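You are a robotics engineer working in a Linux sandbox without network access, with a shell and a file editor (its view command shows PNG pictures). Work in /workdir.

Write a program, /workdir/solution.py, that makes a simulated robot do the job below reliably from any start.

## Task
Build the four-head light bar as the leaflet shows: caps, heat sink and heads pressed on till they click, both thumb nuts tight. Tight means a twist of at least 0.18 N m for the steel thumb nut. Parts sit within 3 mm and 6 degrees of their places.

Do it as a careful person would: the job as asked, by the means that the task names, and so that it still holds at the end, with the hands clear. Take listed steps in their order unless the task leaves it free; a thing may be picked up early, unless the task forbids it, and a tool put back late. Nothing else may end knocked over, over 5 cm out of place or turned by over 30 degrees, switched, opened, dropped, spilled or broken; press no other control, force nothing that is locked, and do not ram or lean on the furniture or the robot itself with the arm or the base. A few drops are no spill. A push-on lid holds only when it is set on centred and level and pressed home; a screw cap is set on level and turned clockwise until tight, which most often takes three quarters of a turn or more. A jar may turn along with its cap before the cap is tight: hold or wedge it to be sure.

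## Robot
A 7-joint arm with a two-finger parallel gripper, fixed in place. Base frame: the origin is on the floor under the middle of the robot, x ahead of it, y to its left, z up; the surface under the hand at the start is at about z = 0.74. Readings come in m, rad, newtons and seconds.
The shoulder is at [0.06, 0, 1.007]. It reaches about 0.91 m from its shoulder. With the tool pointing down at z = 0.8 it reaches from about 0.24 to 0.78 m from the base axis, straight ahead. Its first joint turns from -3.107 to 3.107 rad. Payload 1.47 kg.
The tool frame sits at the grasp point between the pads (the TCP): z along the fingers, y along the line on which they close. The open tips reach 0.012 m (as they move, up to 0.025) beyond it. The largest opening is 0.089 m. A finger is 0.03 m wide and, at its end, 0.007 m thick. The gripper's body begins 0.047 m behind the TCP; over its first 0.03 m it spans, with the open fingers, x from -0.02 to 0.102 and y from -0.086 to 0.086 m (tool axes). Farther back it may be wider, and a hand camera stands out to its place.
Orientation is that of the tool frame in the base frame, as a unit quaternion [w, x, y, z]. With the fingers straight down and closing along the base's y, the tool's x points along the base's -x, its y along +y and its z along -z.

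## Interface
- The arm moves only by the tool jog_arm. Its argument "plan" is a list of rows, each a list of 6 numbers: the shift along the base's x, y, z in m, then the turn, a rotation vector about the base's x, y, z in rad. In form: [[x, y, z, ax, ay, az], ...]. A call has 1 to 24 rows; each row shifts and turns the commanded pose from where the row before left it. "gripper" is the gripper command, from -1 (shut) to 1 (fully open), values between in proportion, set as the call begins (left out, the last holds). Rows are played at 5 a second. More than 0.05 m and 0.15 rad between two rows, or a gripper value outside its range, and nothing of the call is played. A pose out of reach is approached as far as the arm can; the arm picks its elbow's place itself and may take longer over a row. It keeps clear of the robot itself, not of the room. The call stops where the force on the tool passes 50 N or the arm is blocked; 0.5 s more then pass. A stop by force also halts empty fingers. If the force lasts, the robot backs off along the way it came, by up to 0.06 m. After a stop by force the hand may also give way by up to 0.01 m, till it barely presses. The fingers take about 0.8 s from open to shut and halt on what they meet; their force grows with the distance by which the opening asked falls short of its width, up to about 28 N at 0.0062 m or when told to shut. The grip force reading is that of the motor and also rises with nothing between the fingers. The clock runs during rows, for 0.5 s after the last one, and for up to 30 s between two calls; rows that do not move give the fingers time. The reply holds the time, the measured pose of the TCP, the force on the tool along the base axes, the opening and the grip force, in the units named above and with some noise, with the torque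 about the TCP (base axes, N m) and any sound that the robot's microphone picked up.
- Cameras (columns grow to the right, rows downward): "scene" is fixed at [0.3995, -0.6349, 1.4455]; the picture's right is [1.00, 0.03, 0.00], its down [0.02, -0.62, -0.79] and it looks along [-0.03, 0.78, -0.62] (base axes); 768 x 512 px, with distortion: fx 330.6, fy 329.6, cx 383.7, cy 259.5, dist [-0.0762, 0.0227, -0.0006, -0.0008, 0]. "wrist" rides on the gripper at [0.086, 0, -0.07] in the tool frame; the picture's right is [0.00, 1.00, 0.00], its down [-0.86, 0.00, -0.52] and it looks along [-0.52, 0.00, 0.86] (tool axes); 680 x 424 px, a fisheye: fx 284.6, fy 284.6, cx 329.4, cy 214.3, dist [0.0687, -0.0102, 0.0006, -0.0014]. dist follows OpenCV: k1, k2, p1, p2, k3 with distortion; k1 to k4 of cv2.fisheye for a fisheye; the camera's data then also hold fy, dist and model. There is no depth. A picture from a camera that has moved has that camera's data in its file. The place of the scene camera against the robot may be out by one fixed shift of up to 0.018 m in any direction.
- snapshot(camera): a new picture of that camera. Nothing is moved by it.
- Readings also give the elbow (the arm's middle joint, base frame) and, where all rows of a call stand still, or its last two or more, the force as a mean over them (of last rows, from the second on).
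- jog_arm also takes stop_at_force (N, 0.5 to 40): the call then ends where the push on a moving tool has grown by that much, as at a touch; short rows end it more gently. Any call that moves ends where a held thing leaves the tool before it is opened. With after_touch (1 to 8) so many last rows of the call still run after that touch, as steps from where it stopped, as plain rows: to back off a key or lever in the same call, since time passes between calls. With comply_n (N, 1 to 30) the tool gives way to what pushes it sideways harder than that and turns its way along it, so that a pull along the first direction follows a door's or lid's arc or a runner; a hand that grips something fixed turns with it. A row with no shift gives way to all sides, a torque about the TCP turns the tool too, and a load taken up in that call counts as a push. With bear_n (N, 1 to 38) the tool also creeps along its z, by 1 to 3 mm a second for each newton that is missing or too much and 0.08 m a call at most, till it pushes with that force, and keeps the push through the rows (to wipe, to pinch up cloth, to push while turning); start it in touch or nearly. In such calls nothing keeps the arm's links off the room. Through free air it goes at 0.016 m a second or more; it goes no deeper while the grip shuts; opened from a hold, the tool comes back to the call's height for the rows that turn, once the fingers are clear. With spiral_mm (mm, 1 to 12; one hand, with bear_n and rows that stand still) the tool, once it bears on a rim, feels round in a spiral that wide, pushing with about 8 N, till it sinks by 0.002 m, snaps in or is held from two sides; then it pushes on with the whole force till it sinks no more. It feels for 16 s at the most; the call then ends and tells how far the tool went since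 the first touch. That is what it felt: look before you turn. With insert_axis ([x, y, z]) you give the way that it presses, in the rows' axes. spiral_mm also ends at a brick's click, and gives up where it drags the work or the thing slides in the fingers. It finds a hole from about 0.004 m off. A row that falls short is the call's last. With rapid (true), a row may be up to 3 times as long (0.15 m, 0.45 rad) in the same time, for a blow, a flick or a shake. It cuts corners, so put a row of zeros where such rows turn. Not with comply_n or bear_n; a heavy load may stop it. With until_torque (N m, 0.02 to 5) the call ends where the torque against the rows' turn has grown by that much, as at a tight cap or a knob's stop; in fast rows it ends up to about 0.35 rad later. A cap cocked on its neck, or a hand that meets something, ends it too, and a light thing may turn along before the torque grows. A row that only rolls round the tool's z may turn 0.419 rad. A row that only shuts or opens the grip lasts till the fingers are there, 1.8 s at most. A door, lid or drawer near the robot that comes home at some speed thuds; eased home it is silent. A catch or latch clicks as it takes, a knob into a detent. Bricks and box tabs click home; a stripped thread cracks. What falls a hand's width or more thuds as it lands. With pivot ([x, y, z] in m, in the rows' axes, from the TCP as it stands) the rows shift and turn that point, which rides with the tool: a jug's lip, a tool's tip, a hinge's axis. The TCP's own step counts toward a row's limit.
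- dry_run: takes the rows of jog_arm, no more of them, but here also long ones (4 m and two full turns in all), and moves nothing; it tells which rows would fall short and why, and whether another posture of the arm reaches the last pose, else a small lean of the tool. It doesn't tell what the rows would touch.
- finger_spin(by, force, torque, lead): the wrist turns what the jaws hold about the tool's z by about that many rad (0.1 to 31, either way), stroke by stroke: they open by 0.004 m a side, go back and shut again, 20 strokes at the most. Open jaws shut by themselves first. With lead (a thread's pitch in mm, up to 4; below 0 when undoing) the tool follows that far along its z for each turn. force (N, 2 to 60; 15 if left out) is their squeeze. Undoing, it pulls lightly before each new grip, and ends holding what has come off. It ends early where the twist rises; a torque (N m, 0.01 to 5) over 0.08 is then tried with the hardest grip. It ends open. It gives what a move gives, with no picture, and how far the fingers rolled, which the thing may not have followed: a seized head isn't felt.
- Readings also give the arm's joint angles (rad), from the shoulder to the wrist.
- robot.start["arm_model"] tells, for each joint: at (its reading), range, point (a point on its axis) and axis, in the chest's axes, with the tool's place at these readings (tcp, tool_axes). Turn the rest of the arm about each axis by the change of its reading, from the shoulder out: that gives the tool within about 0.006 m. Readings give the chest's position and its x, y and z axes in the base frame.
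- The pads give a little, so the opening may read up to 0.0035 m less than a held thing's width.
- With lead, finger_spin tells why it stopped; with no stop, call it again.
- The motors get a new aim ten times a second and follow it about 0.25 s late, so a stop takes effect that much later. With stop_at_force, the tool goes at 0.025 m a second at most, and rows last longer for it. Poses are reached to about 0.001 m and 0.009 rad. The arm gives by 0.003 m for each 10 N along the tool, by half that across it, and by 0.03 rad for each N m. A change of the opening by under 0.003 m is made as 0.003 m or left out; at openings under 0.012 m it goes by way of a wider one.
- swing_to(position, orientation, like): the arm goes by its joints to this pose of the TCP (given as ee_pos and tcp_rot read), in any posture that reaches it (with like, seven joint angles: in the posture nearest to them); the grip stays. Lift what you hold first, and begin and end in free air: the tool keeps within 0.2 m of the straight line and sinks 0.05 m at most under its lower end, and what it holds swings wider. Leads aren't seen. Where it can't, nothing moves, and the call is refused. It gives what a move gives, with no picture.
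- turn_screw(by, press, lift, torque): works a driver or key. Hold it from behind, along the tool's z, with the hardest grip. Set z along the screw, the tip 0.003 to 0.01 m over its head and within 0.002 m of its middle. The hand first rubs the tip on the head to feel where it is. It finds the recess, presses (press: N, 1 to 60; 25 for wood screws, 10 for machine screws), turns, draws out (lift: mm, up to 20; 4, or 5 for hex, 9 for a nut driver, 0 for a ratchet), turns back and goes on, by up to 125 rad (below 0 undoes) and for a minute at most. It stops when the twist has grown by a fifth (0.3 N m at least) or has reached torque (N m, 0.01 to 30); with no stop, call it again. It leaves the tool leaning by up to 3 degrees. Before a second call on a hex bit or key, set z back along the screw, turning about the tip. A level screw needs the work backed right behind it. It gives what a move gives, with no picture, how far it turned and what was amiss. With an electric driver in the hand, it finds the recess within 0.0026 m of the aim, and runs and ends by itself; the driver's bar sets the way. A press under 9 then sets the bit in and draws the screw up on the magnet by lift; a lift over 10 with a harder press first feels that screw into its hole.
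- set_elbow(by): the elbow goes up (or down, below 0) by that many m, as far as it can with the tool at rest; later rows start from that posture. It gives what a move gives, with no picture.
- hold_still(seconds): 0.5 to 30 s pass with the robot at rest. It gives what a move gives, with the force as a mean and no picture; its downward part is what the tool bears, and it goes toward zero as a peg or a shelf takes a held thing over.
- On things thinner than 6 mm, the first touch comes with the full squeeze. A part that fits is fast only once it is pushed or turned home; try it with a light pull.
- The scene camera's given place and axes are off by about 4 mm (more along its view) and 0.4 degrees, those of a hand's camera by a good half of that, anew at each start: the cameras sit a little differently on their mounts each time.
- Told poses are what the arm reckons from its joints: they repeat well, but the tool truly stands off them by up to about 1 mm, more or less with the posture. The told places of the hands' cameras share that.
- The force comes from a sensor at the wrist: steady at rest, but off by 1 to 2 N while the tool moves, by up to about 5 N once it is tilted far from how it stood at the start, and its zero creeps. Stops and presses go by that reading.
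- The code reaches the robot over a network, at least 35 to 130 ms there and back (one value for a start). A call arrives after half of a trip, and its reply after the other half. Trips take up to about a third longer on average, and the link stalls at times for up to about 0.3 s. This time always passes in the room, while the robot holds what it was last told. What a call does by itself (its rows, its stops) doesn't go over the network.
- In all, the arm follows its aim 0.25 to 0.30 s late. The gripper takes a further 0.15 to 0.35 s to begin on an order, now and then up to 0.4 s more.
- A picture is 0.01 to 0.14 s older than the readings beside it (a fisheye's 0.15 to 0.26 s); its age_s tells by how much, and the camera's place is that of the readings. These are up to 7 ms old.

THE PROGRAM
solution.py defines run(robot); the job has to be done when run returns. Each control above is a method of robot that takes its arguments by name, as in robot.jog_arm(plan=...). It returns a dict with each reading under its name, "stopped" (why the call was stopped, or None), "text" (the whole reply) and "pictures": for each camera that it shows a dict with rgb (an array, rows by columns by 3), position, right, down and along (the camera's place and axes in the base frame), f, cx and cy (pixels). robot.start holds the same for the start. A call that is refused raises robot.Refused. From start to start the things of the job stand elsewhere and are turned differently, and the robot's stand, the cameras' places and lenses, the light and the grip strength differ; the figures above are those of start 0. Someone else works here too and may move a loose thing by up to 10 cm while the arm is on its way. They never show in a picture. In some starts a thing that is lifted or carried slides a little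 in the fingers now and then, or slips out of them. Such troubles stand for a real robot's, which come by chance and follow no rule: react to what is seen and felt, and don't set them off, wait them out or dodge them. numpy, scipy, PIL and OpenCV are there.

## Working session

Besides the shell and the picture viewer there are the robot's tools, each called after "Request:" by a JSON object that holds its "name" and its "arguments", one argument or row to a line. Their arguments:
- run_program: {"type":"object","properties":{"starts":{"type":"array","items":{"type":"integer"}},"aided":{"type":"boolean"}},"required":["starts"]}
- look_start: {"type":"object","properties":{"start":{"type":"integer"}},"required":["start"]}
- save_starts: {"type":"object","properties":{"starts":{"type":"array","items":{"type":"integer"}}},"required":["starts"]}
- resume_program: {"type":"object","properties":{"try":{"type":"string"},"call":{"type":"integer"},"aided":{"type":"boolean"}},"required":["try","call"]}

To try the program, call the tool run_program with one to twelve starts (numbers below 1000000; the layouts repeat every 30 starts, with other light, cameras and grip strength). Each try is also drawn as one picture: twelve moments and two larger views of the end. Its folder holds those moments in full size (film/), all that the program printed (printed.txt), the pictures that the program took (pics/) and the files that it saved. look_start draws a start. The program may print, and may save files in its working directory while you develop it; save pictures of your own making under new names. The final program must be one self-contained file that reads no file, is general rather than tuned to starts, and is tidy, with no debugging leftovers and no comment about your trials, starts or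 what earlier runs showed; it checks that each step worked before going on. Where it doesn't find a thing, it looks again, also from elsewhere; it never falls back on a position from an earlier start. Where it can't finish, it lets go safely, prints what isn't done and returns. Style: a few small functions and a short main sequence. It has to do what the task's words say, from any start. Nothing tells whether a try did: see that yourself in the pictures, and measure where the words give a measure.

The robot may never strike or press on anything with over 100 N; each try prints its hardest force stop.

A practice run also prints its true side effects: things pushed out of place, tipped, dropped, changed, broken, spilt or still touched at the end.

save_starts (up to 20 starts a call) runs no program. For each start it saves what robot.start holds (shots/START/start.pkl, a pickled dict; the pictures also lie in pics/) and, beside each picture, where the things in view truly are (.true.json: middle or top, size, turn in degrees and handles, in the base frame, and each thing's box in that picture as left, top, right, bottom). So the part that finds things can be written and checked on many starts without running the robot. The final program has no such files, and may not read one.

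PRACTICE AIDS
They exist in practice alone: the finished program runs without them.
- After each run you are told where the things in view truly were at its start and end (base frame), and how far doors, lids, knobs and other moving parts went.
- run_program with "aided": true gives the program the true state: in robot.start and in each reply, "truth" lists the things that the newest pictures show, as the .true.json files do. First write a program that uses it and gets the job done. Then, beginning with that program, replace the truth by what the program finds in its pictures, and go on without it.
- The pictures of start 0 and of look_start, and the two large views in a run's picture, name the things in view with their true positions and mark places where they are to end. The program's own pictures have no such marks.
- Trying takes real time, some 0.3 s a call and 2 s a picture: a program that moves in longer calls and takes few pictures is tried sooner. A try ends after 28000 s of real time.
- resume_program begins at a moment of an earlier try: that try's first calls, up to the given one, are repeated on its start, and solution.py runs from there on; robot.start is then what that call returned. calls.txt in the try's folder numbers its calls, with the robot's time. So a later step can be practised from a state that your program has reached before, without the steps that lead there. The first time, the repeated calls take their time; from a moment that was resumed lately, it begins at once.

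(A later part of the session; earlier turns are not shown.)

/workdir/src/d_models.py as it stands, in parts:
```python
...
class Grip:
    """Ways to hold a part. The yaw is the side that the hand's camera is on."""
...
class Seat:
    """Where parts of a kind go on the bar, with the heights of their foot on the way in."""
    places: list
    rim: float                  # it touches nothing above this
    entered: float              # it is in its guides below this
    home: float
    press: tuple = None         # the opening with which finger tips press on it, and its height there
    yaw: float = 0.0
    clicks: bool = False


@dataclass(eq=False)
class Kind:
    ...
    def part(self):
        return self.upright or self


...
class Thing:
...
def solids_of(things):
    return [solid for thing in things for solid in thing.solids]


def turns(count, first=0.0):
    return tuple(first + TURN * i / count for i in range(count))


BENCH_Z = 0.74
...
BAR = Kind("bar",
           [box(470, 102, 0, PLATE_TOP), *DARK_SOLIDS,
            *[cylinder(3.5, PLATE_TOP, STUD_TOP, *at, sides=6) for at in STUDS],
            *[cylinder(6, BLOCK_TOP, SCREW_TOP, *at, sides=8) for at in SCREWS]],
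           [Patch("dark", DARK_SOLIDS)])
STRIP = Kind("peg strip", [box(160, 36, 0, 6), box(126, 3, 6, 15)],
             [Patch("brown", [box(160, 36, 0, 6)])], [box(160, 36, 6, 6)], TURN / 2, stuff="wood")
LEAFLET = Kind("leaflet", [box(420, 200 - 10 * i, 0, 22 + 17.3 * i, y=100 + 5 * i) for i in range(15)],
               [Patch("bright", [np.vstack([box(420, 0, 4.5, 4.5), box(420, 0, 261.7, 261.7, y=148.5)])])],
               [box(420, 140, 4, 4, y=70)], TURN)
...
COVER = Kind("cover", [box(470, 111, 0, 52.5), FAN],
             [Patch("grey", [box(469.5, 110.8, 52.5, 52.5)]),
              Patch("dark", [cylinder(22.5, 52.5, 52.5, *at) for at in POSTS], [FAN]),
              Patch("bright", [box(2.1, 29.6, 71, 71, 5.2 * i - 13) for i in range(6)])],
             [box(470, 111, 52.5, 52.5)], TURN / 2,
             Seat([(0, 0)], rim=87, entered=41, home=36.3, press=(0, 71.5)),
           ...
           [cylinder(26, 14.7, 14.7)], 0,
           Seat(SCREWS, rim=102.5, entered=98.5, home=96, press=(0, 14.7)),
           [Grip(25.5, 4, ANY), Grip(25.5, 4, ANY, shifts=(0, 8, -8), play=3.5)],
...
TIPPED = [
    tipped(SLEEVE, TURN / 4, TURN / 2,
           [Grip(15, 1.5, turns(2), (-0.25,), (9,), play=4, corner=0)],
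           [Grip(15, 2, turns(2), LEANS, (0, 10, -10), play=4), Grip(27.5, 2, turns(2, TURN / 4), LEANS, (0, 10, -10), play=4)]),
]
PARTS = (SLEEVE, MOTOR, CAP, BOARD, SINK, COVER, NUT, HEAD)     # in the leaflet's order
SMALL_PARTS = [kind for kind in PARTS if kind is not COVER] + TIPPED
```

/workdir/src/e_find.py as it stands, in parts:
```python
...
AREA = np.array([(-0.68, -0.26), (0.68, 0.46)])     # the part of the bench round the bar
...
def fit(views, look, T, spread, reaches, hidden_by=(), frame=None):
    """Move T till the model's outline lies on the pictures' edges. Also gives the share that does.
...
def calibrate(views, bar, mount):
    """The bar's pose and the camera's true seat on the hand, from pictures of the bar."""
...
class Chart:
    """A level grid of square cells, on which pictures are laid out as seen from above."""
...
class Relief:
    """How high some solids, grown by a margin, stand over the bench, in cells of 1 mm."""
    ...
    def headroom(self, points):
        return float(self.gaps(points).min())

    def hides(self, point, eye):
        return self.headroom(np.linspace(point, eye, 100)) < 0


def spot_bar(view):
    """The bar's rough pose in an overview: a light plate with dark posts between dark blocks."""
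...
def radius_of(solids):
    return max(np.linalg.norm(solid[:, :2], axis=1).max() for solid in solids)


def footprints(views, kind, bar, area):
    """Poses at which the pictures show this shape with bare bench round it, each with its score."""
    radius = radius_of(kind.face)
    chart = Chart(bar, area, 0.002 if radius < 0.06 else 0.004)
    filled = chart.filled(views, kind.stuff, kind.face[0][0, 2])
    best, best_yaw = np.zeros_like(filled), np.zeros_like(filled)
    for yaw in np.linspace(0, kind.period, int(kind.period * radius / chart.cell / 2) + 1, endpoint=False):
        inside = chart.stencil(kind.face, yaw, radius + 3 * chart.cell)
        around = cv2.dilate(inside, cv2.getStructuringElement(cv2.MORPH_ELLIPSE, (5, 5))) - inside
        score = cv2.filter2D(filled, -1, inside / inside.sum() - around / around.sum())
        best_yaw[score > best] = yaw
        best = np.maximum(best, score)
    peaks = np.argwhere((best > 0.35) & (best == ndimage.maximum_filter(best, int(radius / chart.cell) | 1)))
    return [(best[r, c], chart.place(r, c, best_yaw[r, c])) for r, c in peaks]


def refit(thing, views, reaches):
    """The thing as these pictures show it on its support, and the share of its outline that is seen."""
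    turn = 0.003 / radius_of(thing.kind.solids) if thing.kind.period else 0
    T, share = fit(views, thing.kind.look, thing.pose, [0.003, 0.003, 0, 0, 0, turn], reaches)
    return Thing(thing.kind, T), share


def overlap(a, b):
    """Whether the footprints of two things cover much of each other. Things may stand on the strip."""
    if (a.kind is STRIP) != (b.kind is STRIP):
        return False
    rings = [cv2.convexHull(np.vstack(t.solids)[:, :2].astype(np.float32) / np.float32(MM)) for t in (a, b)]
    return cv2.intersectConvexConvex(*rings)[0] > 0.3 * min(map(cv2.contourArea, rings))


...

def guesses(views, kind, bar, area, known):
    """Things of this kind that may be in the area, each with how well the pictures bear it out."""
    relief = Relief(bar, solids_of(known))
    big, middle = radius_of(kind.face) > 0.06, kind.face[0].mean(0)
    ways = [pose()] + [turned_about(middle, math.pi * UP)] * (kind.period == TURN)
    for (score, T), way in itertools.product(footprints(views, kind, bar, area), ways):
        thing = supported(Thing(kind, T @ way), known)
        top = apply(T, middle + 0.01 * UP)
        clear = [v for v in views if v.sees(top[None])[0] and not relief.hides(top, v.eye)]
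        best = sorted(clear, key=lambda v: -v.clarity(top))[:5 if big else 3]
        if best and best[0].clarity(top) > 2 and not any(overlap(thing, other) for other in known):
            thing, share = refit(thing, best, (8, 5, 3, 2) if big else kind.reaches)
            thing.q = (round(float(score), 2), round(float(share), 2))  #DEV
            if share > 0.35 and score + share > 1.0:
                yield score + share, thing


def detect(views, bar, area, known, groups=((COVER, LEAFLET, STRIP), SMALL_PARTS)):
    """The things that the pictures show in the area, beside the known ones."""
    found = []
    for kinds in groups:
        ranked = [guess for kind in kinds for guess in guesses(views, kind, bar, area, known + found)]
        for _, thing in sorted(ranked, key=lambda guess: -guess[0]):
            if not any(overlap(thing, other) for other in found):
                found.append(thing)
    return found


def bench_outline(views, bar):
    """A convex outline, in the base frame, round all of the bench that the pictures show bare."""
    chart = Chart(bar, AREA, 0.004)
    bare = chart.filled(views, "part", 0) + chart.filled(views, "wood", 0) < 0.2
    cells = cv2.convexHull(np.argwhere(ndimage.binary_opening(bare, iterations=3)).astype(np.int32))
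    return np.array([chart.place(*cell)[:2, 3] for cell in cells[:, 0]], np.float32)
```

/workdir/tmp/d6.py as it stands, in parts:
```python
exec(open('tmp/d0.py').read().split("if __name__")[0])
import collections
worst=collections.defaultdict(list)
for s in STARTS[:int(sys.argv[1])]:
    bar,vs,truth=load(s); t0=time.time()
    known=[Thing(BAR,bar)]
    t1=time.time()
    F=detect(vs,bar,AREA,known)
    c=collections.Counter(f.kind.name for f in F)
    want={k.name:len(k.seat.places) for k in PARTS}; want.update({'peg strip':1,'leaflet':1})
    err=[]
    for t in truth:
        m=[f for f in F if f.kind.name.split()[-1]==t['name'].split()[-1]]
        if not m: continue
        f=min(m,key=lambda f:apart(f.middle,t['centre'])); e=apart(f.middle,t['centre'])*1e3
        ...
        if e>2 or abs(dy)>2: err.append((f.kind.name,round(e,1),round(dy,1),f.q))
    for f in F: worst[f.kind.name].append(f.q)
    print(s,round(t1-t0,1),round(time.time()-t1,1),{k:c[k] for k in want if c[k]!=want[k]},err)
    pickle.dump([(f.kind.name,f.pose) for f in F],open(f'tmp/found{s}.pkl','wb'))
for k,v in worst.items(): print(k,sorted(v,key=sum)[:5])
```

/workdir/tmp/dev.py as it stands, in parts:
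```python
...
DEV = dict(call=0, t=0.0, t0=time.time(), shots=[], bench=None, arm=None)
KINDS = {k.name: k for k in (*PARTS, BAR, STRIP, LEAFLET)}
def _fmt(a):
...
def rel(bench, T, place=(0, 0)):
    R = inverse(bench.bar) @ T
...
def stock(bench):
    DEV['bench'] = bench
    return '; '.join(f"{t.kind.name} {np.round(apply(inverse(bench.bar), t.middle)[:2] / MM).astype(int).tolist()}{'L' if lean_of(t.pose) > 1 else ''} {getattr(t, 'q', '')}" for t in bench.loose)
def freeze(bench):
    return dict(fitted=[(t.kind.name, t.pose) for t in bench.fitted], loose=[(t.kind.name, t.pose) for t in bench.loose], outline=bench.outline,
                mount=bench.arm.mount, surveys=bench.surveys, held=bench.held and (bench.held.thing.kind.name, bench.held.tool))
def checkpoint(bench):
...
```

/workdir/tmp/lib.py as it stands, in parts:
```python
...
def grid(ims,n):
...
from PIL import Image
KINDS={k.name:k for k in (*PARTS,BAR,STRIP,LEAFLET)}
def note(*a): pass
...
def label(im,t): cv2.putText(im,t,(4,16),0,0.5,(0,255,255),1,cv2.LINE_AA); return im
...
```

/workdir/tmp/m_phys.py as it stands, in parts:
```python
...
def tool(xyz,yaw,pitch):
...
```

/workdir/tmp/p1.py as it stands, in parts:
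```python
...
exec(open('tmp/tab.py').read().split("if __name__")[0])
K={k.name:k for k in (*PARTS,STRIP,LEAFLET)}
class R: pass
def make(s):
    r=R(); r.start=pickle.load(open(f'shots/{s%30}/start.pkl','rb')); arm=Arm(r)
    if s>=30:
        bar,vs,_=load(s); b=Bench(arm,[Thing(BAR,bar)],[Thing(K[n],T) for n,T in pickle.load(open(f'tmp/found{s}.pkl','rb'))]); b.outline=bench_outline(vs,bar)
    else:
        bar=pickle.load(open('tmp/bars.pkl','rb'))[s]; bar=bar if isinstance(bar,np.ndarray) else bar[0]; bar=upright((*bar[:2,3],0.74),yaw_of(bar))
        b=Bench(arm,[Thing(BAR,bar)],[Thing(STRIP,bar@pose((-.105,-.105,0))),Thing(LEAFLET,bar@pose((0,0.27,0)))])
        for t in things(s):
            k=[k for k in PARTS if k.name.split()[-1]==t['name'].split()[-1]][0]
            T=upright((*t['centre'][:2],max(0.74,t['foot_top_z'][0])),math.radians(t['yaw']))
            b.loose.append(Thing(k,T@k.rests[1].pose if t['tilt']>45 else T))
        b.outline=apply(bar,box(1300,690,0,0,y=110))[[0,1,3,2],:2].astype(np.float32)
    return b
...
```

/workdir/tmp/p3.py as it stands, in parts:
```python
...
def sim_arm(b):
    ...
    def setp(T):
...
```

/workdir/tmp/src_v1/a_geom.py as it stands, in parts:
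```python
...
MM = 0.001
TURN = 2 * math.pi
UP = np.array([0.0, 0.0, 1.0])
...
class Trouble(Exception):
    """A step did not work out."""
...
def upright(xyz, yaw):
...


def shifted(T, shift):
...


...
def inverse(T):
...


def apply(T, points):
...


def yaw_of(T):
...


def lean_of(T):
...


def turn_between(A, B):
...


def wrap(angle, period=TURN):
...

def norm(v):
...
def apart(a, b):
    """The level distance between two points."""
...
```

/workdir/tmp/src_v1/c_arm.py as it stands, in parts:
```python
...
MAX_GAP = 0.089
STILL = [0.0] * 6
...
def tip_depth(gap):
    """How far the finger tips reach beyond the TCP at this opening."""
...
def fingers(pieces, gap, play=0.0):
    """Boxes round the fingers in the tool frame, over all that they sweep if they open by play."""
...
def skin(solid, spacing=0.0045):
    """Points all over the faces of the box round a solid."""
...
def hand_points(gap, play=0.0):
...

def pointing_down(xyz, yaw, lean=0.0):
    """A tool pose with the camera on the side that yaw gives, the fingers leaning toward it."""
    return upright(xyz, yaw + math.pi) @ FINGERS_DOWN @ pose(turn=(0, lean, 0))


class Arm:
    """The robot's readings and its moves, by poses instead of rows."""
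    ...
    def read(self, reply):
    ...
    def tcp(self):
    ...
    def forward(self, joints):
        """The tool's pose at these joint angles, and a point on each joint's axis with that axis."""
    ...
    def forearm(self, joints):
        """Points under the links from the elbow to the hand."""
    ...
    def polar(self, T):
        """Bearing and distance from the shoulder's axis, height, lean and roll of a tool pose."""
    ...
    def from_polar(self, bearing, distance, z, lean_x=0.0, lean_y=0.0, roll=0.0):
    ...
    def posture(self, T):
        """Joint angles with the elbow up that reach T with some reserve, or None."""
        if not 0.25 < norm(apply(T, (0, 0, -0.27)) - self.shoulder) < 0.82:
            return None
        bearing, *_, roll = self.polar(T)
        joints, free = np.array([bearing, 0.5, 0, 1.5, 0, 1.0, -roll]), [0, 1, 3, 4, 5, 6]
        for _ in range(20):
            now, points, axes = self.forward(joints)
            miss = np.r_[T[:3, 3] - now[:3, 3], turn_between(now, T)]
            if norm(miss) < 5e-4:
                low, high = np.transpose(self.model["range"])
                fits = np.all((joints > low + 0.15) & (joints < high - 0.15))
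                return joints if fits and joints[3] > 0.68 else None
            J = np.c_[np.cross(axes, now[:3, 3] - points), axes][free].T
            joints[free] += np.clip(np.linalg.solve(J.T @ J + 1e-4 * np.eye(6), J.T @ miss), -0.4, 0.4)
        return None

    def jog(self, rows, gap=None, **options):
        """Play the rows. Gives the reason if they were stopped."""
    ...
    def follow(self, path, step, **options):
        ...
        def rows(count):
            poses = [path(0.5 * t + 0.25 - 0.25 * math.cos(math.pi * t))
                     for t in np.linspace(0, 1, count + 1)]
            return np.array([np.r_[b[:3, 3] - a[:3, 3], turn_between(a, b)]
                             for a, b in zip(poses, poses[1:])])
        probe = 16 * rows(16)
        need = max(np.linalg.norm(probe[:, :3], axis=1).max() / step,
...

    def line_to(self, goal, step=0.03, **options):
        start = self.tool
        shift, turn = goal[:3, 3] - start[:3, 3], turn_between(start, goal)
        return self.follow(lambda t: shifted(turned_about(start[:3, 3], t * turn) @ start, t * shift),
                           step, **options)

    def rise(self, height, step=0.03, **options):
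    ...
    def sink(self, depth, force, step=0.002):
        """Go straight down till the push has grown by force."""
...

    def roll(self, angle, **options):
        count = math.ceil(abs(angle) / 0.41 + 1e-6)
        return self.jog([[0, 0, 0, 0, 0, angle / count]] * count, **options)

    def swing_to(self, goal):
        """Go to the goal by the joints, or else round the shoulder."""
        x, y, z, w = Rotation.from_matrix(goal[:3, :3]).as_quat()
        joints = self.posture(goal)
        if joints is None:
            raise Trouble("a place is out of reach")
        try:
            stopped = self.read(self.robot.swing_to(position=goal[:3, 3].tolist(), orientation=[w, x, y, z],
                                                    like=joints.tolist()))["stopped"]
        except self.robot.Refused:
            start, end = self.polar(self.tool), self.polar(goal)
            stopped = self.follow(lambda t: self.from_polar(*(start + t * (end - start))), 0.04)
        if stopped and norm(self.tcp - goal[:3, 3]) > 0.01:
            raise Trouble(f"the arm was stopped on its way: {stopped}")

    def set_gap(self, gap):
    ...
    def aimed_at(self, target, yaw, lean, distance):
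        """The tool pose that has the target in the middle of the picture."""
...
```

```bash
cd /workdir && python - <<'E'
p='src/d_models.py'; s=open(p).read()
s=s.replace("[Grip(15, 1.5, turns(2), (-0.25,), (9,), play=4, corner=0)],","[Grip(15, 1.5, turns(2), (-0.15,), (6,), play=4, corner=0)],")
open(p,'w').write(s)

p='src/c_arm.py'; s=open(p).read()
s=s.replace('''def pointing_down(''','''def step_between(A, B):
    return np.r_[B[:3, 3] - A[:3, 3], turn_between(A, B)]


def pointing_down(''')
s=s.replace('miss = np.r_[T[:3, 3] - now[:3, 3], turn_between(now, T)]','miss = step_between(now, T)')
s=s.replace('''            return np.array([np.r_[b[:3, 3] - a[:3, 3], turn_between(a, b)]
                             for a, b in zip(poses, poses[1:])])
''','''            return np.array([step_between(a, b) for a, b in zip(poses, poses[1:])])
''')
s=s.replace('''    def line_to(self''','''    def through(self, poses, step):
        """Move through these poses without a halt."""
        rows = []
        for a, b in zip([self.tool, *poses], poses):
            row = step_between(a, b)
            count = math.ceil(max(norm(row[:3]) / step, norm(row[3:]) / 0.14, 1))
            rows += [row / count] * count
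        return self.jog(rows)

    def line_to(self''')
a=s.index('    def roll(self'); b=s.index('    def swing_to(')
s=s[:a]+s[b:]
open(p,'w').write(s)
E
cat > src/f_plan.py <<'E'
# ---------------------------------------------------------------- planning

MARGINS = {0.008: 0.0, 0.005: 0.4, 0.0025: 1.2}     # room round the hand, and the cost of having no more
CLEARANCE = 0.022       # under a carried thing
TURNED_LEAN = 1.15      # of the tool, when it sets a tipped part up again


@dataclass
class Grasp:
    """A thing, and the tool's pose in the thing's frame."""
    thing: Thing
    grip: Grip
    tool: np.ndarray
    lean: float = 0.0
    skew: float = 0.0
    cost: float = 0.0
    slide: float = 0.0          # how far the thing has slid down in the fingers

    @property
    def pose(self):
        """The tool's pose before the fingers close."""
        return self.thing.pose @ upright((0, 0, 0), self.skew) @ self.tool

    @property
    def turns_up(self):
        return bool(self.thing.kind.upright) and self.grip in self.thing.kind.grips


@dataclass
class Bench:
    """What is known of the bench, and the arm that works at it."""
    arm: Arm
    fitted: list                    # the bar and what is on it
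    loose: list = field(default_factory=list)
    held: Grasp = None
    lost_at: np.ndarray = None      # where a part was last, if it has got away
    outline: np.ndarray = None
    surveys: int = 0
    failed: list = field(default_factory=list)      # tool poses at which a grasp didn't work

    @property
    def bar(self):
        return self.fitted[0].pose

    @property
    def things(self):
        return self.fitted + self.loose

    @property
    def ceiling(self):
        """A height that is safely over everything but the leaflet."""
        return max(s[:, 2].max() for s in solids_of(t for t in self.things if t.kind is not LEAFLET)) + 0.025

    @property
    def carried(self):
        """The held thing, where it is now."""
        return Thing(self.held.thing.kind, shifted(self.arm.tool @ inverse(self.held.tool), -self.held.slide * UP))

    def free_places(self, kind):
        taken = [apply(inverse(self.bar), thing.pose[:3, 3]) / MM for thing in self.fitted if thing.kind is kind]
        return [place for place in kind.seat.places if all(apart(place, other) > 10 for other in taken)]

    def relief(self, margin, without=None):
        return Relief(self.bar, solids_of(t for t in self.things if t is not without), margin)

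    def body(self):
        """Points on the hand and on what it holds, in the tool frame."""
        if not self.held:
            return hand_points(MAX_GAP - 0.07, 0.035)
        skins = np.vstack([skin(solid, 0.008) for solid in self.held.thing.kind.solids])
        return np.vstack([self.held.grip.points, apply(inverse(self.arm.tool) @ self.carried.pose, skins)])

    def inland(self, point):
        """How far a point is from the bench's edge."""
        return cv2.pointPolygonTest(self.outline, (float(point[0]), float(point[1])), True)


def crowding(reliefs, points):
    """The cost of having the hand's points this near to other things."""
    return next((cost for relief, cost in zip(reliefs, MARGINS.values())
                 if relief.headroom(points) > 0.0008), math.inf)


def reachable(bench, T, relief):
    """Whether the arm gets to T without touching anything, and can lift a thing from there."""
    joints = bench.arm.posture(T)
    return (joints is not None and relief.headroom(bench.arm.forearm(joints)) > 0
            and bench.arm.posture(shifted(T, (bench.ceiling - BENCH_Z) * UP)) is not None)


def has_failed(bench, T):
    return any(apart(T[:, 3], other[:, 3]) < 0.02 and norm(T - other) < 0.3 for other in bench.failed)


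def awkwardness(bench, grasp, reliefs):
    """A cost that grows with the tool's lean and roll and with what is in its way or its sight."""
    T, lean = grasp.pose, abs(grasp.lean)
    if has_failed(bench, T):
        return math.inf
    hidden = reliefs[-1].hides(grasp.thing.middle + 0.01 * UP, apply(T, bench.arm.camera[:3, 3]) + 0.1 * UP)
    return (crowding(reliefs, apply(T, grasp.grip.points)) + hidden + lean + lean ** 2 + abs(grasp.skew)
            + 0.1 * abs(bench.arm.polar(T)[5]))


def grasps(bench, thing, grips):
    """The ways in which the thing can be taken where it is, the best first."""
    reliefs = [bench.relief(margin, without=thing) for margin in MARGINS]
    options = []
    for rank, grip in enumerate(grips):
        for yaw, lean, shift, skew in itertools.product(grip.yaws, grip.leans, grip.shifts, grip.skews):
            options.append(Grasp(thing, grip, grip.pose(yaw, lean, shift), lean, skew))
            options[-1].cost = rank + awkwardness(bench, options[-1], reliefs)
        options.sort(key=lambda grasp: grasp.cost)
        while options and options[0].cost < (math.inf if grip is grips[-1] else rank + 1):
            grasp = options.pop(0)
            if reachable(bench, grasp.pose, reliefs[1]):
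                yield grasp


def fitting_grasp(bench, things):
    """The best grasp in which one of these things can be fitted straight away, or None."""
    options = [next(grasps(bench, thing, thing.kind.grips), None) for thing in things if thing.kind.seat]
    return min(filter(None, options), key=lambda g: g.cost, default=None)


def free_spots(bench, thing):
    """Places on the bench within easy reach that have room for the thing, the best first."""
    relief = bench.relief(0, without=thing)
    room = cv2.distanceTransform((relief.heights == 0).astype(np.uint8), cv2.DIST_L2, 3) * MM
    radius, spots = radius_of(thing.kind.solids), []
    for x, y in itertools.product(*(np.arange(low, high, 0.025) for low, high in AREA.T)):
        point = apply(bench.bar, (x, y, 0))
        column, row = np.round(((x, y) - relief.LOW) / MM).astype(int)
        spare = min(room[row, column], bench.inland(point) - 0.02) - radius
        if spare > 0.012 and 0.36 < apart(point, bench.arm.shoulder) < 0.66:
            spots.append((abs(apart(point, thing.middle) - 0.2) - 10 * min(spare, 0.06), point))
    return [point for _, point in sorted(spots, key=lambda spot: spot[0])]


def setting(grasp):
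    """The tool's pose, leaning toward x, that brings the grasped thing down at the origin."""
    lean = TURNED_LEAN if grasp.turns_up else grasp.lean
    T = pointing_down((0, 0, 0), math.pi * (lean < -0.1), lean)
    solid = apply(T @ inverse(grasp.tool), np.vstack(grasp.thing.kind.solids))
    lowest = min(solid[:, 2].min(), apply(T, grasp.grip.points)[:, 2].min() - MM)
    return shifted(T, -np.r_[solid.mean(0)[:2], lowest])


def parking(bench, grasp):
    """A tool pose for putting the grasped thing down where it can then be taken on, or None."""
    thing, down = grasp.thing, setting(grasp)
    reliefs = [bench.relief(margin, without=thing) for margin in MARGINS]
    onward, rest = thing.kind.grips[0], down @ inverse(grasp.tool)
    if grasp.turns_up:
        onward, rest = thing.kind.part.grips[0], pose()
    again = [rest @ onward.pose(yaw, onward.leans[0], onward.shifts[0])
             for yaw in onward.yaws[::1 + len(onward.yaws) // 8]]

    def suits(T, grip):
        return (not has_failed(bench, T) and crowding(reliefs, apply(T, grip.points)) < 1
                and reachable(bench, T, reliefs[0]))

    for spot in free_spots(bench, thing)[:150]:
        for roll in (0, 0.5, -0.5, 1, -1, 1.6, -1.6):
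            frame = upright(spot, bench.arm.polar(pose(spot))[0] + roll)
            if suits(frame @ down, grasp.grip) and any(suits(frame @ T, onward) for T in again):
                return frame @ down
    return None


def parking_grasp(bench, things):
    """A grasp in which one of these things, or else one that is in their way, can be moved; or None."""
    def distance(other):
        return min(apart(other.middle, thing.middle) for thing in things)

    near = [t for t in bench.loose if t.kind in SMALL_PARTS and t not in things and distance(t) < 0.1]
    for thing in things + sorted(near, key=distance):
        for grips in [thing.kind.grips] * bool(thing.kind.upright) + [thing.kind.other_grips]:
            for grasp in itertools.islice(grasps(bench, thing, grips), 4):
                if parking(bench, grasp) is not None:
                    return grasp
    return None


def seat_pose(bar, grasp, place, height):
    """The pose of a grasped part over its place, turned so that the camera is behind the bar."""
    kind = grasp.thing.kind
    spare = wrap(TURN / 4 - kind.seat.yaw - yaw_of(grasp.tool))
    turn = round(spare / kind.period) * kind.period if kind.period else spare
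    return bar @ upright(MM * np.array([*place, height]), kind.seat.yaw + turn)


def cheapest_way(cost, start, end):
    """The cells on the cheapest way over a grid of costs."""
    steps = [step for step in itertools.product((-1, 0, 1), repeat=2) if any(step)]
    total = np.full(cost.shape, math.inf)
    total[end] = 0
    for _ in range(sum(cost.shape)):
        total = np.min([total] + [np.roll(total, step, (0, 1)) + norm(step) * cost for step in steps], 0)
    way = [start]
    while way[-1] != end:
        way.append(min((tuple(np.add(way[-1], step) % cost.shape) for step in steps), key=total.__getitem__))
    return way + [end]


def route(bench, start, end):
    """Points from start to end that keep over the bare bench where they can."""
    heights = bench.relief(0.03).heights[::10, ::10]
    rows, columns = np.indices(heights.shape)
    points = apply(bench.bar, 10 * MM * np.stack([columns, rows, 0 * rows], -1) + (*Relief.LOW, 0))

    def distances(point):
        return np.linalg.norm((points - point)[..., :2], axis=-1)

    risky = (np.apply_along_axis(bench.inland, -1, points) < 0.06) | (abs(distances(bench.arm.shoulder) - 0.51) > 0.17)
    ends = [np.unravel_index(distances(point).argmin(), heights.shape) for point in (start, end)]
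    way = np.array([points[cell] for cell in cheapest_way(1 + heights / 0.015 + 20 * risky, *ends)])
    way = ndimage.gaussian_filter1d(way, 2, axis=0, mode="nearest")
    return way + np.linspace(start - way[0], end - way[-1], len(way))


def low_path(bench, goal):
    """Tool poses that lift the held thing and bring it over the goal, just clear of all on the way."""
    arm, relief, body = bench.arm, bench.relief(0.015), bench.body()
    way = route(bench, arm.tcp, goal[:3, 3])[:, :2]
    run = np.r_[0, np.cumsum(np.linalg.norm(np.diff(way, axis=0), axis=1) + 1e-9)]
    first, last = arm.polar(arm.tool)[3:], arm.polar(goal)[3:]
    shares = np.linspace(0, 1, 2 + int(max(run[-1] / 0.018, norm(last - first) / 0.1)))
    places = np.transpose([np.interp(shares * run[-1], run, column) for column in way.T])
    poses = [arm.from_polar(*arm.polar(pose((x, y, 0)))[:3], *(first + share * (last - first)))
             for (x, y), share in zip(places, shares)]
    needed = np.array([CLEARANCE - relief.headroom(apply(T, body)) for T in poses])
    needed[[0, -1]] = np.maximum(needed[[0, -1]], (arm.tcp[2], goal[2, 3]))
    index = np.arange(len(poses))
    heights = (needed - 0.014 * np.maximum(0, abs(index[:, None] - index) - 1)).max(1)
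    return [shifted(T, height * UP) for T, height in zip(poses, heights)]


E
cat > src/g_work.py <<'E'
# ---------------------------------------------------------------- getting about

def above_all(bench, T):
    """T, raised till the hand is over everything but the leaflet."""
    return shifted(T, max(0.0, bench.ceiling - apply(T, bench.body())[:, 2].min()) * UP)


def swing_room(bench, goal):
    """The hand's least headroom on a swing to the goal."""
    arm, relief, body = bench.arm, bench.relief(0.015), bench.body()
    end = arm.posture(goal)
    if end is None:
        raise Trouble("a place is out of reach")
    return min(relief.headroom(apply(arm.forward(joints)[0], body)) for joints in np.linspace(arm.joints, end, 25)[2:-2])


def lift_clear(bench):
    height = above_all(bench, bench.arm.tool)[2, 3] - bench.arm.tcp[2]
    if height > 0.003:
        bench.arm.rise(height)


def travel(bench, goal):
    """Bring the empty hand over the goal, by way of two nearer and higher places if something is between."""
    arm = bench.arm
    lift_clear(bench)
    over = above_all(bench, goal)
    if swing_room(bench, over) < 0.008:
        note("detour", swing_room(bench, over))  #DEV
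        for bearing, distance, z, lean_x, lean_y, roll in [arm.polar(arm.tool), arm.polar(over)]:
            arm.swing_to(arm.from_polar(bearing, min(distance, 0.5), z + 0.05, lean_x, lean_y, roll))
    arm.swing_to(over)


def check_grip(bench):
    if bench.arm.gap < (bench.held.grip.width - 4.5) * MM:
        thing = bench.carried
        note("slip", rel(bench, thing.pose))  #DEV
        bench.held, bench.lost_at = None, thing.middle
        raise Trouble(f"the {thing.kind.name} slipped out")


def carry(bench, goal):
    """Bring the held thing over the goal, low and without haste, so that a fall does it no harm."""
    stopped = bench.arm.through(low_path(bench, goal), 0.024)
    check_grip(bench)
    if stopped and apart(bench.arm.tcp, goal[:3, 3]) > 0.01:
        raise Trouble(f"the arm was stopped on its way: {stopped}")


def approach(arm, goal):
    """Go to a goal near by as exactly as the arm can, feeling for anything in the way. Tells if it got there."""
    if arm.line_to(goal, 0.01, stop_at_force=5):
        return arm.tcp[2] - goal[2, 3] < 0.0025
    for _ in range(2):
        if apart(arm.tcp, goal[:3, 3]) > 0.0004:
            arm.jog([0.6 * step_between(arm.tool, goal)])
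    return True


# ---------------------------------------------------------------- looking round

def locate_bar(arm, view):
    """The bar's pose, and close pictures of it that also show how the camera sits on the hand."""
    bar, share = spot_bar(view)
    for bearing in (0, 0.6, -0.6, 1.2, -1.2):
        if share < 0.5:
            arm.swing_to(arm.from_polar(bearing, 0.5, 1.2, 0, -0.5))
            bar, share = spot_bar(arm.look(MAX_GAP))
    if share < 0.5:
        raise Trouble("the bar is not to be seen")
    views = []
    for quarter in (0, 2, 1):
        arm.swing_to(arm.aimed_at(apply(bar, 0.06 * UP), yaw_of(bar) + quarter * TURN / 4, 0, 0.22))
        views.append(arm.look())
    bar, arm.mount = calibrate(views, bar, arm.mount)
    return bar, views


def viewpoint(arm, spot, distance=0.33):
    """A tool pose within reach from which the camera looks down on a spot of the bench."""
    bearing, out = arm.polar(pose(spot))[:2]
    bearing, out, *rest = arm.polar(arm.aimed_at(spot, bearing, np.clip(1.5 * (out - 0.35), 0.1, 0.5), distance))
    return arm.from_polar(bearing, np.clip(out, 0.32, 0.76), *rest)


def tour(bench):
    """Pictures of the whole bench, each time from slightly different places."""
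    offset = (0, 0.05, -0.05)[bench.surveys % 3]
    bench.surveys += 1
    views = []
    for y, way in ((-0.13, 1), (0.17, -1)):
        for x in way * np.linspace(-0.46, 0.46, 5):
            travel(bench, viewpoint(bench.arm, apply(bench.bar, (x + way * offset, y, 0))))
            views.append(bench.arm.look(MAX_GAP))
    return views


def take_stock(bench, views):
    """Find all loose things anew."""
    scenery = [thing for thing in bench.loose if thing.kind in (LEAFLET, STRIP)]
    bench.loose = detect(views, bench.bar, AREA, bench.fitted + scenery) + scenery
    bench.outline = bench_outline(views, bench.bar)
    note("stock", stock(bench))  #DEV


# ---------------------------------------------------------------- handling

def take(bench, grasp):
    """Look at a thing from over it, go down and close the fingers on it."""
    arm, thing, grip = bench.arm, grasp.thing, grasp.grip
    note("take", thing.kind.name, rel(bench, thing.pose), "w", grip.width, "play", grip.play, "lean", grasp.lean, "skew", grasp.skew, "cost", grasp.cost)  #DEV
    travel(bench, grasp.pose)
    seen, share = refit(thing, [arm.look(MAX_GAP)], thing.kind.reaches)
    note("hover", (seen.middle - thing.middle) / MM, wrap(yaw_of(seen.pose) - yaw_of(thing.pose)), share)  #DEV
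    if share < 0.35:
        raise Trouble(f"the {thing.kind.name} is no longer where it was")
    thing.pose = seen.pose
    bench.failed.append(grasp.pose)
    arm.line_to(above_all(bench, grasp.pose), gap=min(grip.open_gap, MAX_GAP))
    arm.jog([STILL])
    if not approach(arm, grasp.pose):
        raise Trouble("something is in the hand's way")
    seen, share = refit(thing, [arm.look()], (4, 2, 2))
    note("close", arm.tool[:3, :3].T @ (seen.middle - thing.middle) / MM, wrap(yaw_of(seen.pose) - yaw_of(thing.pose)), share)  #DEV
    if share < 0.12 or share > 0.45 and apart(seen.middle, thing.middle) > 0.003:
        raise Trouble(f"the {thing.kind.name} is no longer where it was")
    arm.set_gap(0)
    if not -4.5 < arm.gap / MM - grip.width < 2.5:
        note("gap", arm.gap / MM)  #DEV
        arm.set_gap(min(grip.open_gap, MAX_GAP))
        raise Trouble(f"the fingers didn't get hold of the {thing.kind.name}")
    note("gripped", arm.gap / MM, apply(inverse(grasp.pose), arm.tcp) / MM)  #DEV
    grasp.tool = grasp.tool @ pose(apply(inverse(grasp.pose), arm.tcp) * (1, 0, 1))
    bench.held = grasp
    bench.loose.remove(thing)
    bench.failed.pop()


def follow_slide(bench):
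    """See how far the held thing has slid down in the fingers."""
    view, look = bench.arm.look(), bench.held.thing.kind.look
    check_grip(bench)
    taken = bench.arm.tool @ inverse(bench.held.tool)
    fits = [fit([view], look, shifted(taken, -depth * UP), [0, 0, 0.002, 0, 0, 0], (4, 2, 2))
            for depth in np.arange(0, 0.019, 0.003)]
    share, slide = max((share * (1.25 if T is fits[0][0] else 1), (taken - T)[2, 3]) for T, share in fits)
    note("slide", slide / MM, share)  #DEV
    bench.held.slide = slide if slide > 0.0015 and share > 0.25 else 0.0


def let_go(bench):
    """Open the fingers a little. Gives the thing that they held."""
    thing, grip = bench.carried, bench.held.grip
    bench.arm.set_gap(min((grip.width + 8) * MM, MAX_GAP))
    bench.held = None
    return thing


def put_down(bench):
    """Set the held thing down on a free part of the bench, or else where it came from."""
    arm, grasp = bench.arm, bench.held
    goal = parking(bench, grasp)
    goal = grasp.pose if goal is None else goal
    note("park", rel(bench, goal @ inverse(grasp.tool)))  #DEV
    carry(bench, goal)
    if approach(arm, shifted(goal, 0.008 * UP)):
        arm.sink(0.014, 4)
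    check_grip(bench)
    note("parked at", rel(bench, bench.carried.pose))  #DEV
    if arm.tcp[2] - goal[2, 3] > 0.018:
        bench.failed.append(goal)
        raise Trouble("something is in the way where a part was to be put down")
    let_go(bench)
    bench.loose.append(Thing(grasp.thing.kind, shifted(goal, (arm.tcp - goal[:3, 3]) * (1, 1, 0)) @ inverse(grasp.tool)))
    if grasp.turns_up:
        take_stock(bench, tour(bench))


def fetch(bench, kind):
    """Take a part of this kind so that it can be fitted, after moving it or its neighbours if need be."""
    for _ in range(6):
        things = [thing for thing in bench.loose if thing.kind.part is kind]
        if not things:
            raise Trouble(f"no {kind.name} is to be seen")
        grasp = fitting_grasp(bench, things)
        if grasp:
            return take(bench, grasp)
        grasp = parking_grasp(bench, things)
        if not grasp:
            break
        take(bench, grasp)
        put_down(bench)
    bench.failed.clear()
    raise Trouble(f"the hand can't get at the {kind.name}")


# ---------------------------------------------------------------- fitting

def insert(bench, place):
    """Lower the held part into its guides, feeling round for them if it lands on their rim."""
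    arm, grasp, clicks = bench.arm, bench.held, bench.arm.clicks
    seat = grasp.thing.kind.seat

    def over(clearance, twist=0.0):
        T = seat_pose(bench.bar, grasp, place, seat.rim + clearance + grasp.slide / MM)
        return T @ upright((0, 0, 0), twist) @ grasp.tool

    def foot():
        return (bench.carried.pose - bench.bar)[2, 3] / MM

    carry(bench, over(20))
    follow_slide(bench)
    for twist in (0, 0.015, -0.015):
        if approach(arm, over(3, twist)):
            arm.sink((foot() - seat.home + 3) * MM, 5)
        note("sunk", rel(bench, bench.carried.pose, place))  #DEV
        check_grip(bench)
        if foot() > seat.entered or grasp.slide and arm.clicks == clicks:
            arm.jog([STILL] * 3, bear_n=6, spiral_mm=4)
            note("spiral", rel(bench, bench.carried.pose, place))  #DEV
        if foot() > seat.entered:
            follow_slide(bench)
        if arm.clicks > clicks:
            return
        if foot() < seat.entered:
            if seat.clicks or foot() > seat.home + 1.5:
                arm.sink((foot() - seat.home + 8) * MM, 19 if seat.clicks else 10, step=0.001)
                note("pushed", rel(bench, bench.carried.pose, place))  #DEV
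            return
        arm.rise(max(0.004, (seat.rim + 4 - foot()) * MM), step=0.01)
    raise Trouble(f"the {grasp.thing.kind.name} doesn't go into its place")


def tighten(arm):
    """Screw the nut down. Tells if it got tight."""
    for _ in range(4):
        reply = arm.read(arm.robot.finger_spin(by=24, force=15, torque=0.3, lead=1))
        if "torque asked for" in (reply["stopped"] or ""):
            return True
    return False


def press_on(arm, thing, force):
    """Press on a fitted part with the finger tips. Gives how far it then stands proud."""
    gap, top = MM * np.array(thing.kind.seat.press)
    goal = pointing_down(apply(thing.pose, (top + tip_depth(gap)) * UP), yaw_of(arm.tool))
    arm.rise(goal[2, 3] + 0.016 - arm.tcp[2], step=0.015)
    arm.set_gap(gap)
    arm.line_to(shifted(goal, 0.014 * UP), 0.02)
    arm.sink(0.018 + force * 0.0003, force)
    return arm.tcp[2] - goal[2, 3]


def install(bench, kind):
    """Fetch a part, fit it at the nearest free place and check that it is home."""
    arm, seat = bench.arm, kind.seat
    fetch(bench, kind)
    place = min(bench.free_places(kind), key=lambda p: apart(p, apply(inverse(bench.bar), arm.tcp) / MM))
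    clicks = arm.clicks
    insert(bench, place)
    thing = Thing(kind, seat_pose(bench.bar, bench.held, place, seat.home - seat.thread))
    tight = tighten(arm) if seat.thread else True
    let_go(bench)
    proud = press_on(arm, thing, 32 if seat.clicks and arm.clicks == clicks else 4)
    note("proud", kind.name, proud / MM, "clicks", arm.clicks - clicks)  #DEV
    if abs(proud) > 0.0025 or not tight or seat.clicks and arm.clicks == clicks:
        bench.lost_at = thing.middle
        raise Trouble(f"the {kind.name} isn't home")
    bench.fitted.append(thing)


def recover(bench):
    """Put down what the hand holds, and look at the bench anew."""
    if bench.held:
        put_down(bench)
    if bench.lost_at is not None:
        look_round(bench, bench.lost_at)  #DEV
        bench.lost_at = None
    take_stock(bench, tour(bench))


def persist(bench, kind):
    for attempt in range(4):
        try:
            if attempt:
                recover(bench)
            return install(bench, kind)
        except Trouble as trouble:
            print(f"A setback: {trouble}.")
            note("TROUBLE", trouble)  #DEV
    raise Trouble(f"a {kind.name} could not be fitted")


def parts_left(bench):
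    return [kind for kind in PARTS for _ in bench.free_places(kind)]


def prepare(robot):
    arm = Arm(robot)
    bar, views = locate_bar(arm, arm.view(robot.start))
    bench = Bench(arm, [Thing(BAR, bar)])
    views += tour(bench)
    bench.fitted[0].pose, arm.mount = calibrate(views, bar, arm.mount)
    take_stock(bench, views)
    return bench


def withdraw(bench):
    """Let go of what the hand still holds, as low as it gets, and take the hand away."""
    if bench.held:
        try:
            put_down(bench)
        except Trouble:
            if bench.held:
                bench.arm.sink(0.15, 4, step=0.004)
                let_go(bench)
    lift_clear(bench)
    bench.arm.rise(0.04)


def run(robot):
    try:
        bench = prepare(robot)
    except Trouble as trouble:
        print(f"Nothing is done: {trouble}.")
        return
    try:
        for kind in parts_left(bench):
            checkpoint(bench)  #DEV
            persist(bench, kind)
        print("The light bar is built.")
    except Trouble as trouble:
        print(f"Stopped: {trouble}. Not fitted:", ", ".join(kind.name for kind in parts_left(bench)))
    withdraw(bench)
E
python - <<'E'
p='/workdir/src/d_models.py'; s=open(p).read()
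s=s.replace('''    clicks: bool = False
''','''    clicks: bool = False
    thread: float = 0.0         # how much further it is screwed down
''')
s=s.replace('home=96, press=(0, 14.7))','home=96, press=(0, 14.7), thread=6.3)')
open(p,'w').write(s)
p='/workdir/tmp/dev.py'; s=open(p).read()
s=s.replace("KINDS = {k.name: k for k in (*PARTS, BAR, STRIP, LEAFLET)}","""def kname(k): return k.name + (f"~{TIPPED.index(k)}" if k.upright else '')
KINDS = {kname(k): k for k in (*PARTS, *TIPPED, BAR, STRIP, LEAFLET)}
def look_round(bench, spot):
    spot = np.r_[spot[:2], BENCH_Z + 0.03]
    for dx, dy in ((0.1, 0), (0, 0.1), (-0.1, 0), (0, -0.1)):
        try:
            travel(bench, viewpoint(bench.arm, spot + bench.bar[:3, :3] @ (dx, dy, 0), 0.2)); bench.arm.look(MAX_GAP)
        except Trouble as t: note('look_round', t)
    note('truth', [(x['name'][-6:], np.round(apply(inverse(bench.bar), x['centre']) / MM).tolist(), x['tilt']) for x in (DEV['shots'][-1]['truth'] or []) if apart(x['centre'], spot) < 0.12 or x['tilt'] > 10])""")
s=s.replace("(t.kind.name, t.pose)","(kname(t.kind), t.pose)").replace("(bench.held.thing.kind.name, bench.held.tool)","(kname(bench.held.thing.kind), bench.held.tool)")
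s=s.replace("{t.kind.name} {np.round","{kname(t.kind)} {np.round").replace("{'L' if lean_of(t.pose) > 1 else ''}","")
open(p,'w').write(s)
p='/workdir/tmp/lib.py'; s=open(p).read()
s=s.replace("KINDS={k.name:k for k in (*PARTS,BAR,STRIP,LEAFLET)}","""def kname(k): return k.name + (f"~{TIPPED.index(k)}" if k.upright else '')
KINDS={kname(k):k for k in (*PARTS,*TIPPED,BAR,STRIP,LEAFLET)}""")
open(p,'w').write(s)
E
cat tmp/p3.py tmp/d0.py tmp/tab.py | head -90
```

```text
# offline: kinematic dry run of travel for all layouts
src=open('tmp/p1.py').read().split("for s in eval")[0]; exec(src)
def note(*a): notes.append(a)
def checkpoint(b): pass
def sim_arm(b):
    arm=b.arm
    def setp(T):
        j=arm.posture(T)
        if j is None: log.append(f'NOPOSTURE {arm.polar(T).round(2)}'); return
        arm.tool,arm.joints=T,j
    def swing(T):
        j=arm.posture(T)
        if j is None: log.append(f'NOPOSTURE {arm.polar(T).round(2)}'); return
        rel,body=b.relief(0.004),b.body()
        room=min(rel.headroom(apply(arm.forward(q)[0],body)) for q in np.linspace(arm.joints,j,40))
        fa=min(rel.headroom(arm.forearm(q)) for q in np.linspace(arm.joints,j,20))
        rooms.append(room)
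        if room<0.008 or fa<0.005: log.append(f'room {room:.3f} {fa:.3f}')
        setp(T)
    arm.swing_to=swing; arm.line_to=lambda T,*a,**k:setp(T); arm.look=lambda *a:None
    return setp
for s in eval(sys.argv[1]):
    b=make(s); log=[]; notes=[]; rooms=[]; setp=sim_arm(b); arm=b.arm; arm.gap=0.089
    try:
      for q in (0,2,1): arm.swing_to(arm.aimed_at(apply(b.bar,0.06*UP),yaw_of(b.bar)+q*TURN/4,0,0.22))
      for _ in range(3): tour(b)
      for kind in PARTS:
        for place in kind.seat.places:
            for _ in range(6):
                mine=[t for t in b.loose if t.kind is kind]
                if not mine: g=None; break
                g=fitting_grasp(b,mine)
                if g: break
                p=parking_grasp(b,mine)
                if not p: break
                travel(b,p.pose); setp(p.pose); b.loose.remove(p.thing); b.held=p
                T=parking(b,p); travel(b,T@p.tool); setp(T@p.tool); b.held=None; b.loose.append(Thing(p.thing.kind,T))
            if not g: continue
            travel(b,g.pose); setp(g.pose); b.loose.remove(g.thing); b.held=g
            T=seat_pose(b.bar,g,place,kind.seat.home); travel(b,T@g.tool); setp(T@g.tool); b.held=None; b.fitted.append(Thing(kind,T))
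      tour(b)
    except Trouble as e: log.append(str(e))
    print(s,len(b.fitted)-1,'detours',len(notes),'min room %.3f'%min(rooms),log,flush=True)
exec(open('tmp/lib.py').read())
import time
STARTS=[30,32,35,37,38,41,42,45,47,54,58,59]
def load(s):
    f=f'tmp/sv{s}.pkl'
    rec,vs=load_rec(f'runs/015_start{s}/rec.pkl')
    if os.path.exists(f): bar,mount=pickle.load(open(f,'rb'))
    else:
        bars=pickle.load(open('tmp/bars.pkl','rb'))
        b=bars[s%30]
        bar=b if isinstance(b,np.ndarray) and b.shape==(4,4) else b[0]
        bar,mount=calibrate(vs[:3],bar,np.eye(4))
        bar,mount=calibrate(vs,bar,mount)
        pickle.dump((bar,mount),open(f,'wb'))
    for v in vs: v.remount(mount)
    truth=[]
    for r in rec:
        for t in r['truth'] or []:
            if not any(o['name']==t['name'] and norm(np.subtract(o['centre'],t['centre']))<0.004 for o in truth): truth.append(t)
    return bar,vs,truth
if __name__=='__main__':
  for s in STARTS:
    t=time.time(); bar,vs,truth=load(s)
    v=vs[4]; rgb=v.rgb[v.free].astype(float)
    g=rgb[(rgb[:,1]>rgb[:,0]*1.2)&(rgb[:,1]>rgb[:,2]*1.05)]
    print(s,bar[:3,3].round(4),round(yaw_of(bar),4),len(truth),np.median(g,0),g.std(0).round(1),round(time.time()-t,1))
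import pickle, numpy as np, cv2, json
def things(s):
    out=[]
    for c in ['scene','wrist']:
        for t in json.load(open(f'shots/{s}/pics/000_{c}.true.json'))['things']:
            if not any(o['name']==t['name'] and o['centre']==t['centre'] for o in out): out.append(t)
    return out
if __name__=='__main__':
  names=set()
  for s in range(30):
    T=things(s)
    names|={t['name'] for t in T}
    c=[t for t in T if 'cover' in t['name']][0]
    r=[(round(float(np.hypot(*t['centre'][:2])),2),t['name'][:8]) for t in T]
    print(s,c['centre'],c['yaw'],'rmin',min(r),'rmax',max(r),'tilted',[(t['name'],t['tilt']) for t in T if t['tilt']], set(t['foot_top_z'][0] for t in T))
  print(names)
```

```bash
cd /workdir && python - <<'E'
p='src/e_find.py'; s=open(p).read()
a=s.index('def detect('); b=s.index('def bench_outline')
s=s[:a]+'''def detect(views, bar, known):
    """The things that the pictures show on the bench, beside the known ones."""
    def wanted(kind):
        count = len(kind.part.seat.places) if kind.part.seat else 1
        return sum(thing.kind.part is kind.part for thing in known + found) < count

    found = []
    for kinds in ((COVER, LEAFLET, STRIP), SMALL_PARTS):
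        ranked = [guess for kind in filter(wanted, kinds) for guess in guesses(views, kind, bar, known + found)]
        for _, thing in sorted(ranked, key=lambda guess: -guess[0]):
            if wanted(thing.kind) and not any(overlap(thing, other) for other in found):
                found.append(thing)
    return found


'''+s[b:]
s=s.replace('def guesses(views, kind, bar, area, known):','def guesses(views, kind, bar, known):').replace('footprints(views, kind, bar, area)','footprints(views, kind, bar)').replace('Chart(bar, area, 0.002','Chart(bar, AREA, 0.002').replace('that may be in the area,','that may be on the bench,')
open(p,'w').write(s)
p='src/g_work.py'; s=open(p).read()
s=s.replace('detect(views, bench.bar, AREA, bench.fitted','detect(views, bench.bar, bench.fitted')
open(p,'w').write(s)
p='tmp/p1.py'; s=open(p).read()
s=s.replace("Thing(k,T@k.rests[1].pose if t['tilt']>45 else T)","Thing(TIPPED[0] if t['tilt']>45 else k,T)").replace("K={k.name:k for k in (*PARTS,STRIP,LEAFLET)}","K=KINDS")
open(p,'w').write(s)
p='tmp/d6.py'; s=open(p).read()
s=s.replace("detect(vs,bar,AREA,known)","detect(vs,bar,known)").replace("[(f.kind.name,f.pose)","[(kname(f.kind),f.pose)").replace("worst[f.kind.name]","worst[kname(f.kind)]")
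open(p,'w').write(s)
E
cat > tmp/p4.py <<'E'
# offline: carry paths for all layouts, drawn on a map
src=open('tmp/p3.py').read().split("for s in eval(sys.argv[1]):\n    b=make")[0]; exec(src)
ims=[]
def px(b,p): q=apply(inverse(b.bar),p); return int((q[0]+0.7)*700),int((0.4-q[1])*700)
for s in eval(sys.argv[1]):
    b=make(s); log=[]; notes=[]; rooms=[]; setp=sim_arm(b); arm=b.arm; arm.gap=0.089; t0=time.time()
    im=np.full((460,980,3),40,np.uint8)
    cv2.polylines(im,[np.array([px(b,(*p,0.74)) for p in b.outline])],True,(0,120,0))
    for t in b.things:
        for so in t.solids: cv2.polylines(im,[cv2.convexHull(np.array([px(b,p) for p in so]))],True,(150,150,150))
    stats=[]
    def go(goal):
        P=low_path(b,goal); bad=sum(arm.posture(T) is None for T in P)
        if bad: log.append(f'{b.held.thing.kind.name} unreach {bad}/{len(P)}')
        rel=b.relief(0.004); fa=min([rel.headroom(arm.forearm(arm.posture(T))) for T in P if arm.posture(T) is not None] or [0])
        if fa<0.01: log.append(f'forearm {fa:.3f}')
        F=[(T@inverse(b.held.tool))[:3,3] for T in P]
        for p,q in zip(F,F[1:]):
            c=cv2.applyColorMap(np.uint8([[np.clip((p[2]-0.74)/0.15*255,0,255)]]),cv2.COLORMAP_JET)[0,0].tolist()
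            cv2.line(im,px(b,p),px(b,q),c,1,cv2.LINE_AA)
        stats.append(len(P)); setp(goal)
    try:
      arm.swing_to(arm.aimed_at(apply(b.bar,0.06*UP),yaw_of(b.bar)+TURN/4,0,0.22))
      for kind in parts_left(b):
            for _ in range(6):
                mine=[t for t in b.loose if t.kind.part is kind]
                if not mine: g=None; break
                g=fitting_grasp(b,mine)
                if g: break
                p=parking_grasp(b,mine)
                if not p: log.append('STUCK '+kind.name); break
                travel(b,p.pose); setp(p.pose); b.loose.remove(p.thing); b.held=p
                T=parking(b,p); go(T); b.held=None; R=T@inverse(p.tool)
                log.append(f"{kname(p.thing.kind)}>l{p.lean}")
                b.loose.append(Thing(p.thing.kind.part,upright((*R[:2,3],0.74),0)) if p.turns_up else Thing(p.thing.kind,R))
            if not g: continue
            travel(b,g.pose); setp(g.pose); b.loose.remove(g.thing); b.held=g
            place=min(b.free_places(kind),key=lambda p:apart(p,apply(inverse(b.bar),arm.tcp)/MM))
            go(seat_pose(b.bar,g,place,kind.seat.rim+20)@g.tool)
            T=seat_pose(b.bar,g,place,kind.seat.home); setp(T@g.tool); b.held=None; b.fitted.append(Thing(kind,T))
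    except Trouble as e: log.append(str(e))
    print(s,len(b.fitted)-1,'%.0fs'%(time.time()-t0),'rows',int(np.mean(stats)),max(stats),log,flush=True)
    ims.append(label(im,str(s)))
cv2.imwrite('tmp/l.png',grid(ims[:6],2))
E
python tmp/d6.py 12 2>&1 | cut -c1-250; python tmp/p4.py "[30,32,35,37,41,54]"
```

```text
30 0.0 16.8 {} []
32 0.0 14.9 {} [('sleeve', 0.8, -89.6, (0.79, 0.95))]
35 0.0 15.6 {} []
37 0.0 15.2 {} []
38 0.0 15.6 {} []
41 0.0 14.9 {} []
42 0.0 13.7 {'head': 3} [('head', 182.1, -32.0, (0.69, 0.88))]
45 0.0 18.0 {} [('sleeve', 2.1, 0, (0.68, 0.98)), ('motor', 2.3, 0.5, (0.78, 0.99)), ('motor', 2.5, 0.2, (0.85, 0.98)), ('board', 2.3, 0.4, (0.62, 0.74)), ('thumb nut', 2.5, 0, (0.79, 1.0)), ('head', 2.1, 0.2, (0.82, 0.88))]
47 0.0 16.1 {} []
54 0.0 14.7 {} []
58 0.0 19.0 {} []
59 0.0 14.4 {} []
peg strip [(0.61, 0.66), (0.75, 0.65), (0.72, 0.68), (0.87, 0.57), (0.78, 0.67)]
leaflet [(0.55, 0.82), (0.53, 0.87), (0.54, 0.88), (0.52, 0.9), (0.52, 0.96)]
cover [(0.72, 0.56), (0.68, 0.61), (0.78, 0.6), (0.74, 0.66), (0.84, 0.6)]
motor [(0.73, 0.9), (0.68, 0.95), (0.78, 0.93), (0.78, 0.96), (0.75, 0.99)]
thumb nut [(0.78, 0.76), (0.64, 0.97), (0.71, 0.91), (0.67, 0.98), (0.74, 0.93)]
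sleeve [(0.7, 0.63), (0.69, 0.64), (0.7, 0.67), (0.75, 0.69), (0.73, 0.71)]
cap [(0.63, 0.52), (0.57, 0.64), (0.65, 0.58), (0.63, 0.62), (0.65, 0.64)]
head [(0.56, 0.78), (0.57, 0.81), (0.66, 0.75), (0.74, 0.7), (0.59, 0.85)]
heat sink [(0.63, 0.49), (0.69, 0.7), (0.74, 0.71), (0.62, 0.86), (0.69, 0.9)]
board [(0.58, 0.66), (0.58, 0.68), (0.58, 0.73), (0.58, 0.74), (0.61, 0.73)]
sleeve~0 [(0.79, 0.95)]
30 19 38s rows 22 49 ['sleeve>l0.3', 'motor unreach 1/12', 'motor>l0.7', 'motor>l0', 'cap>l0.3', 'board>l0.9', 'head>l0.3']Traceback (most recent call last):
  File "/workdir/tmp/p4.py", line 6, in <module>
    b=make(s); log=[]; notes=[]; rooms=[]; setp=sim_arm(b); arm=b.arm; arm.gap=0.089; t0=time.time()
  File "<string>", line 6, in make
TypeError: 'numpy.ndarray' object is not callable
```

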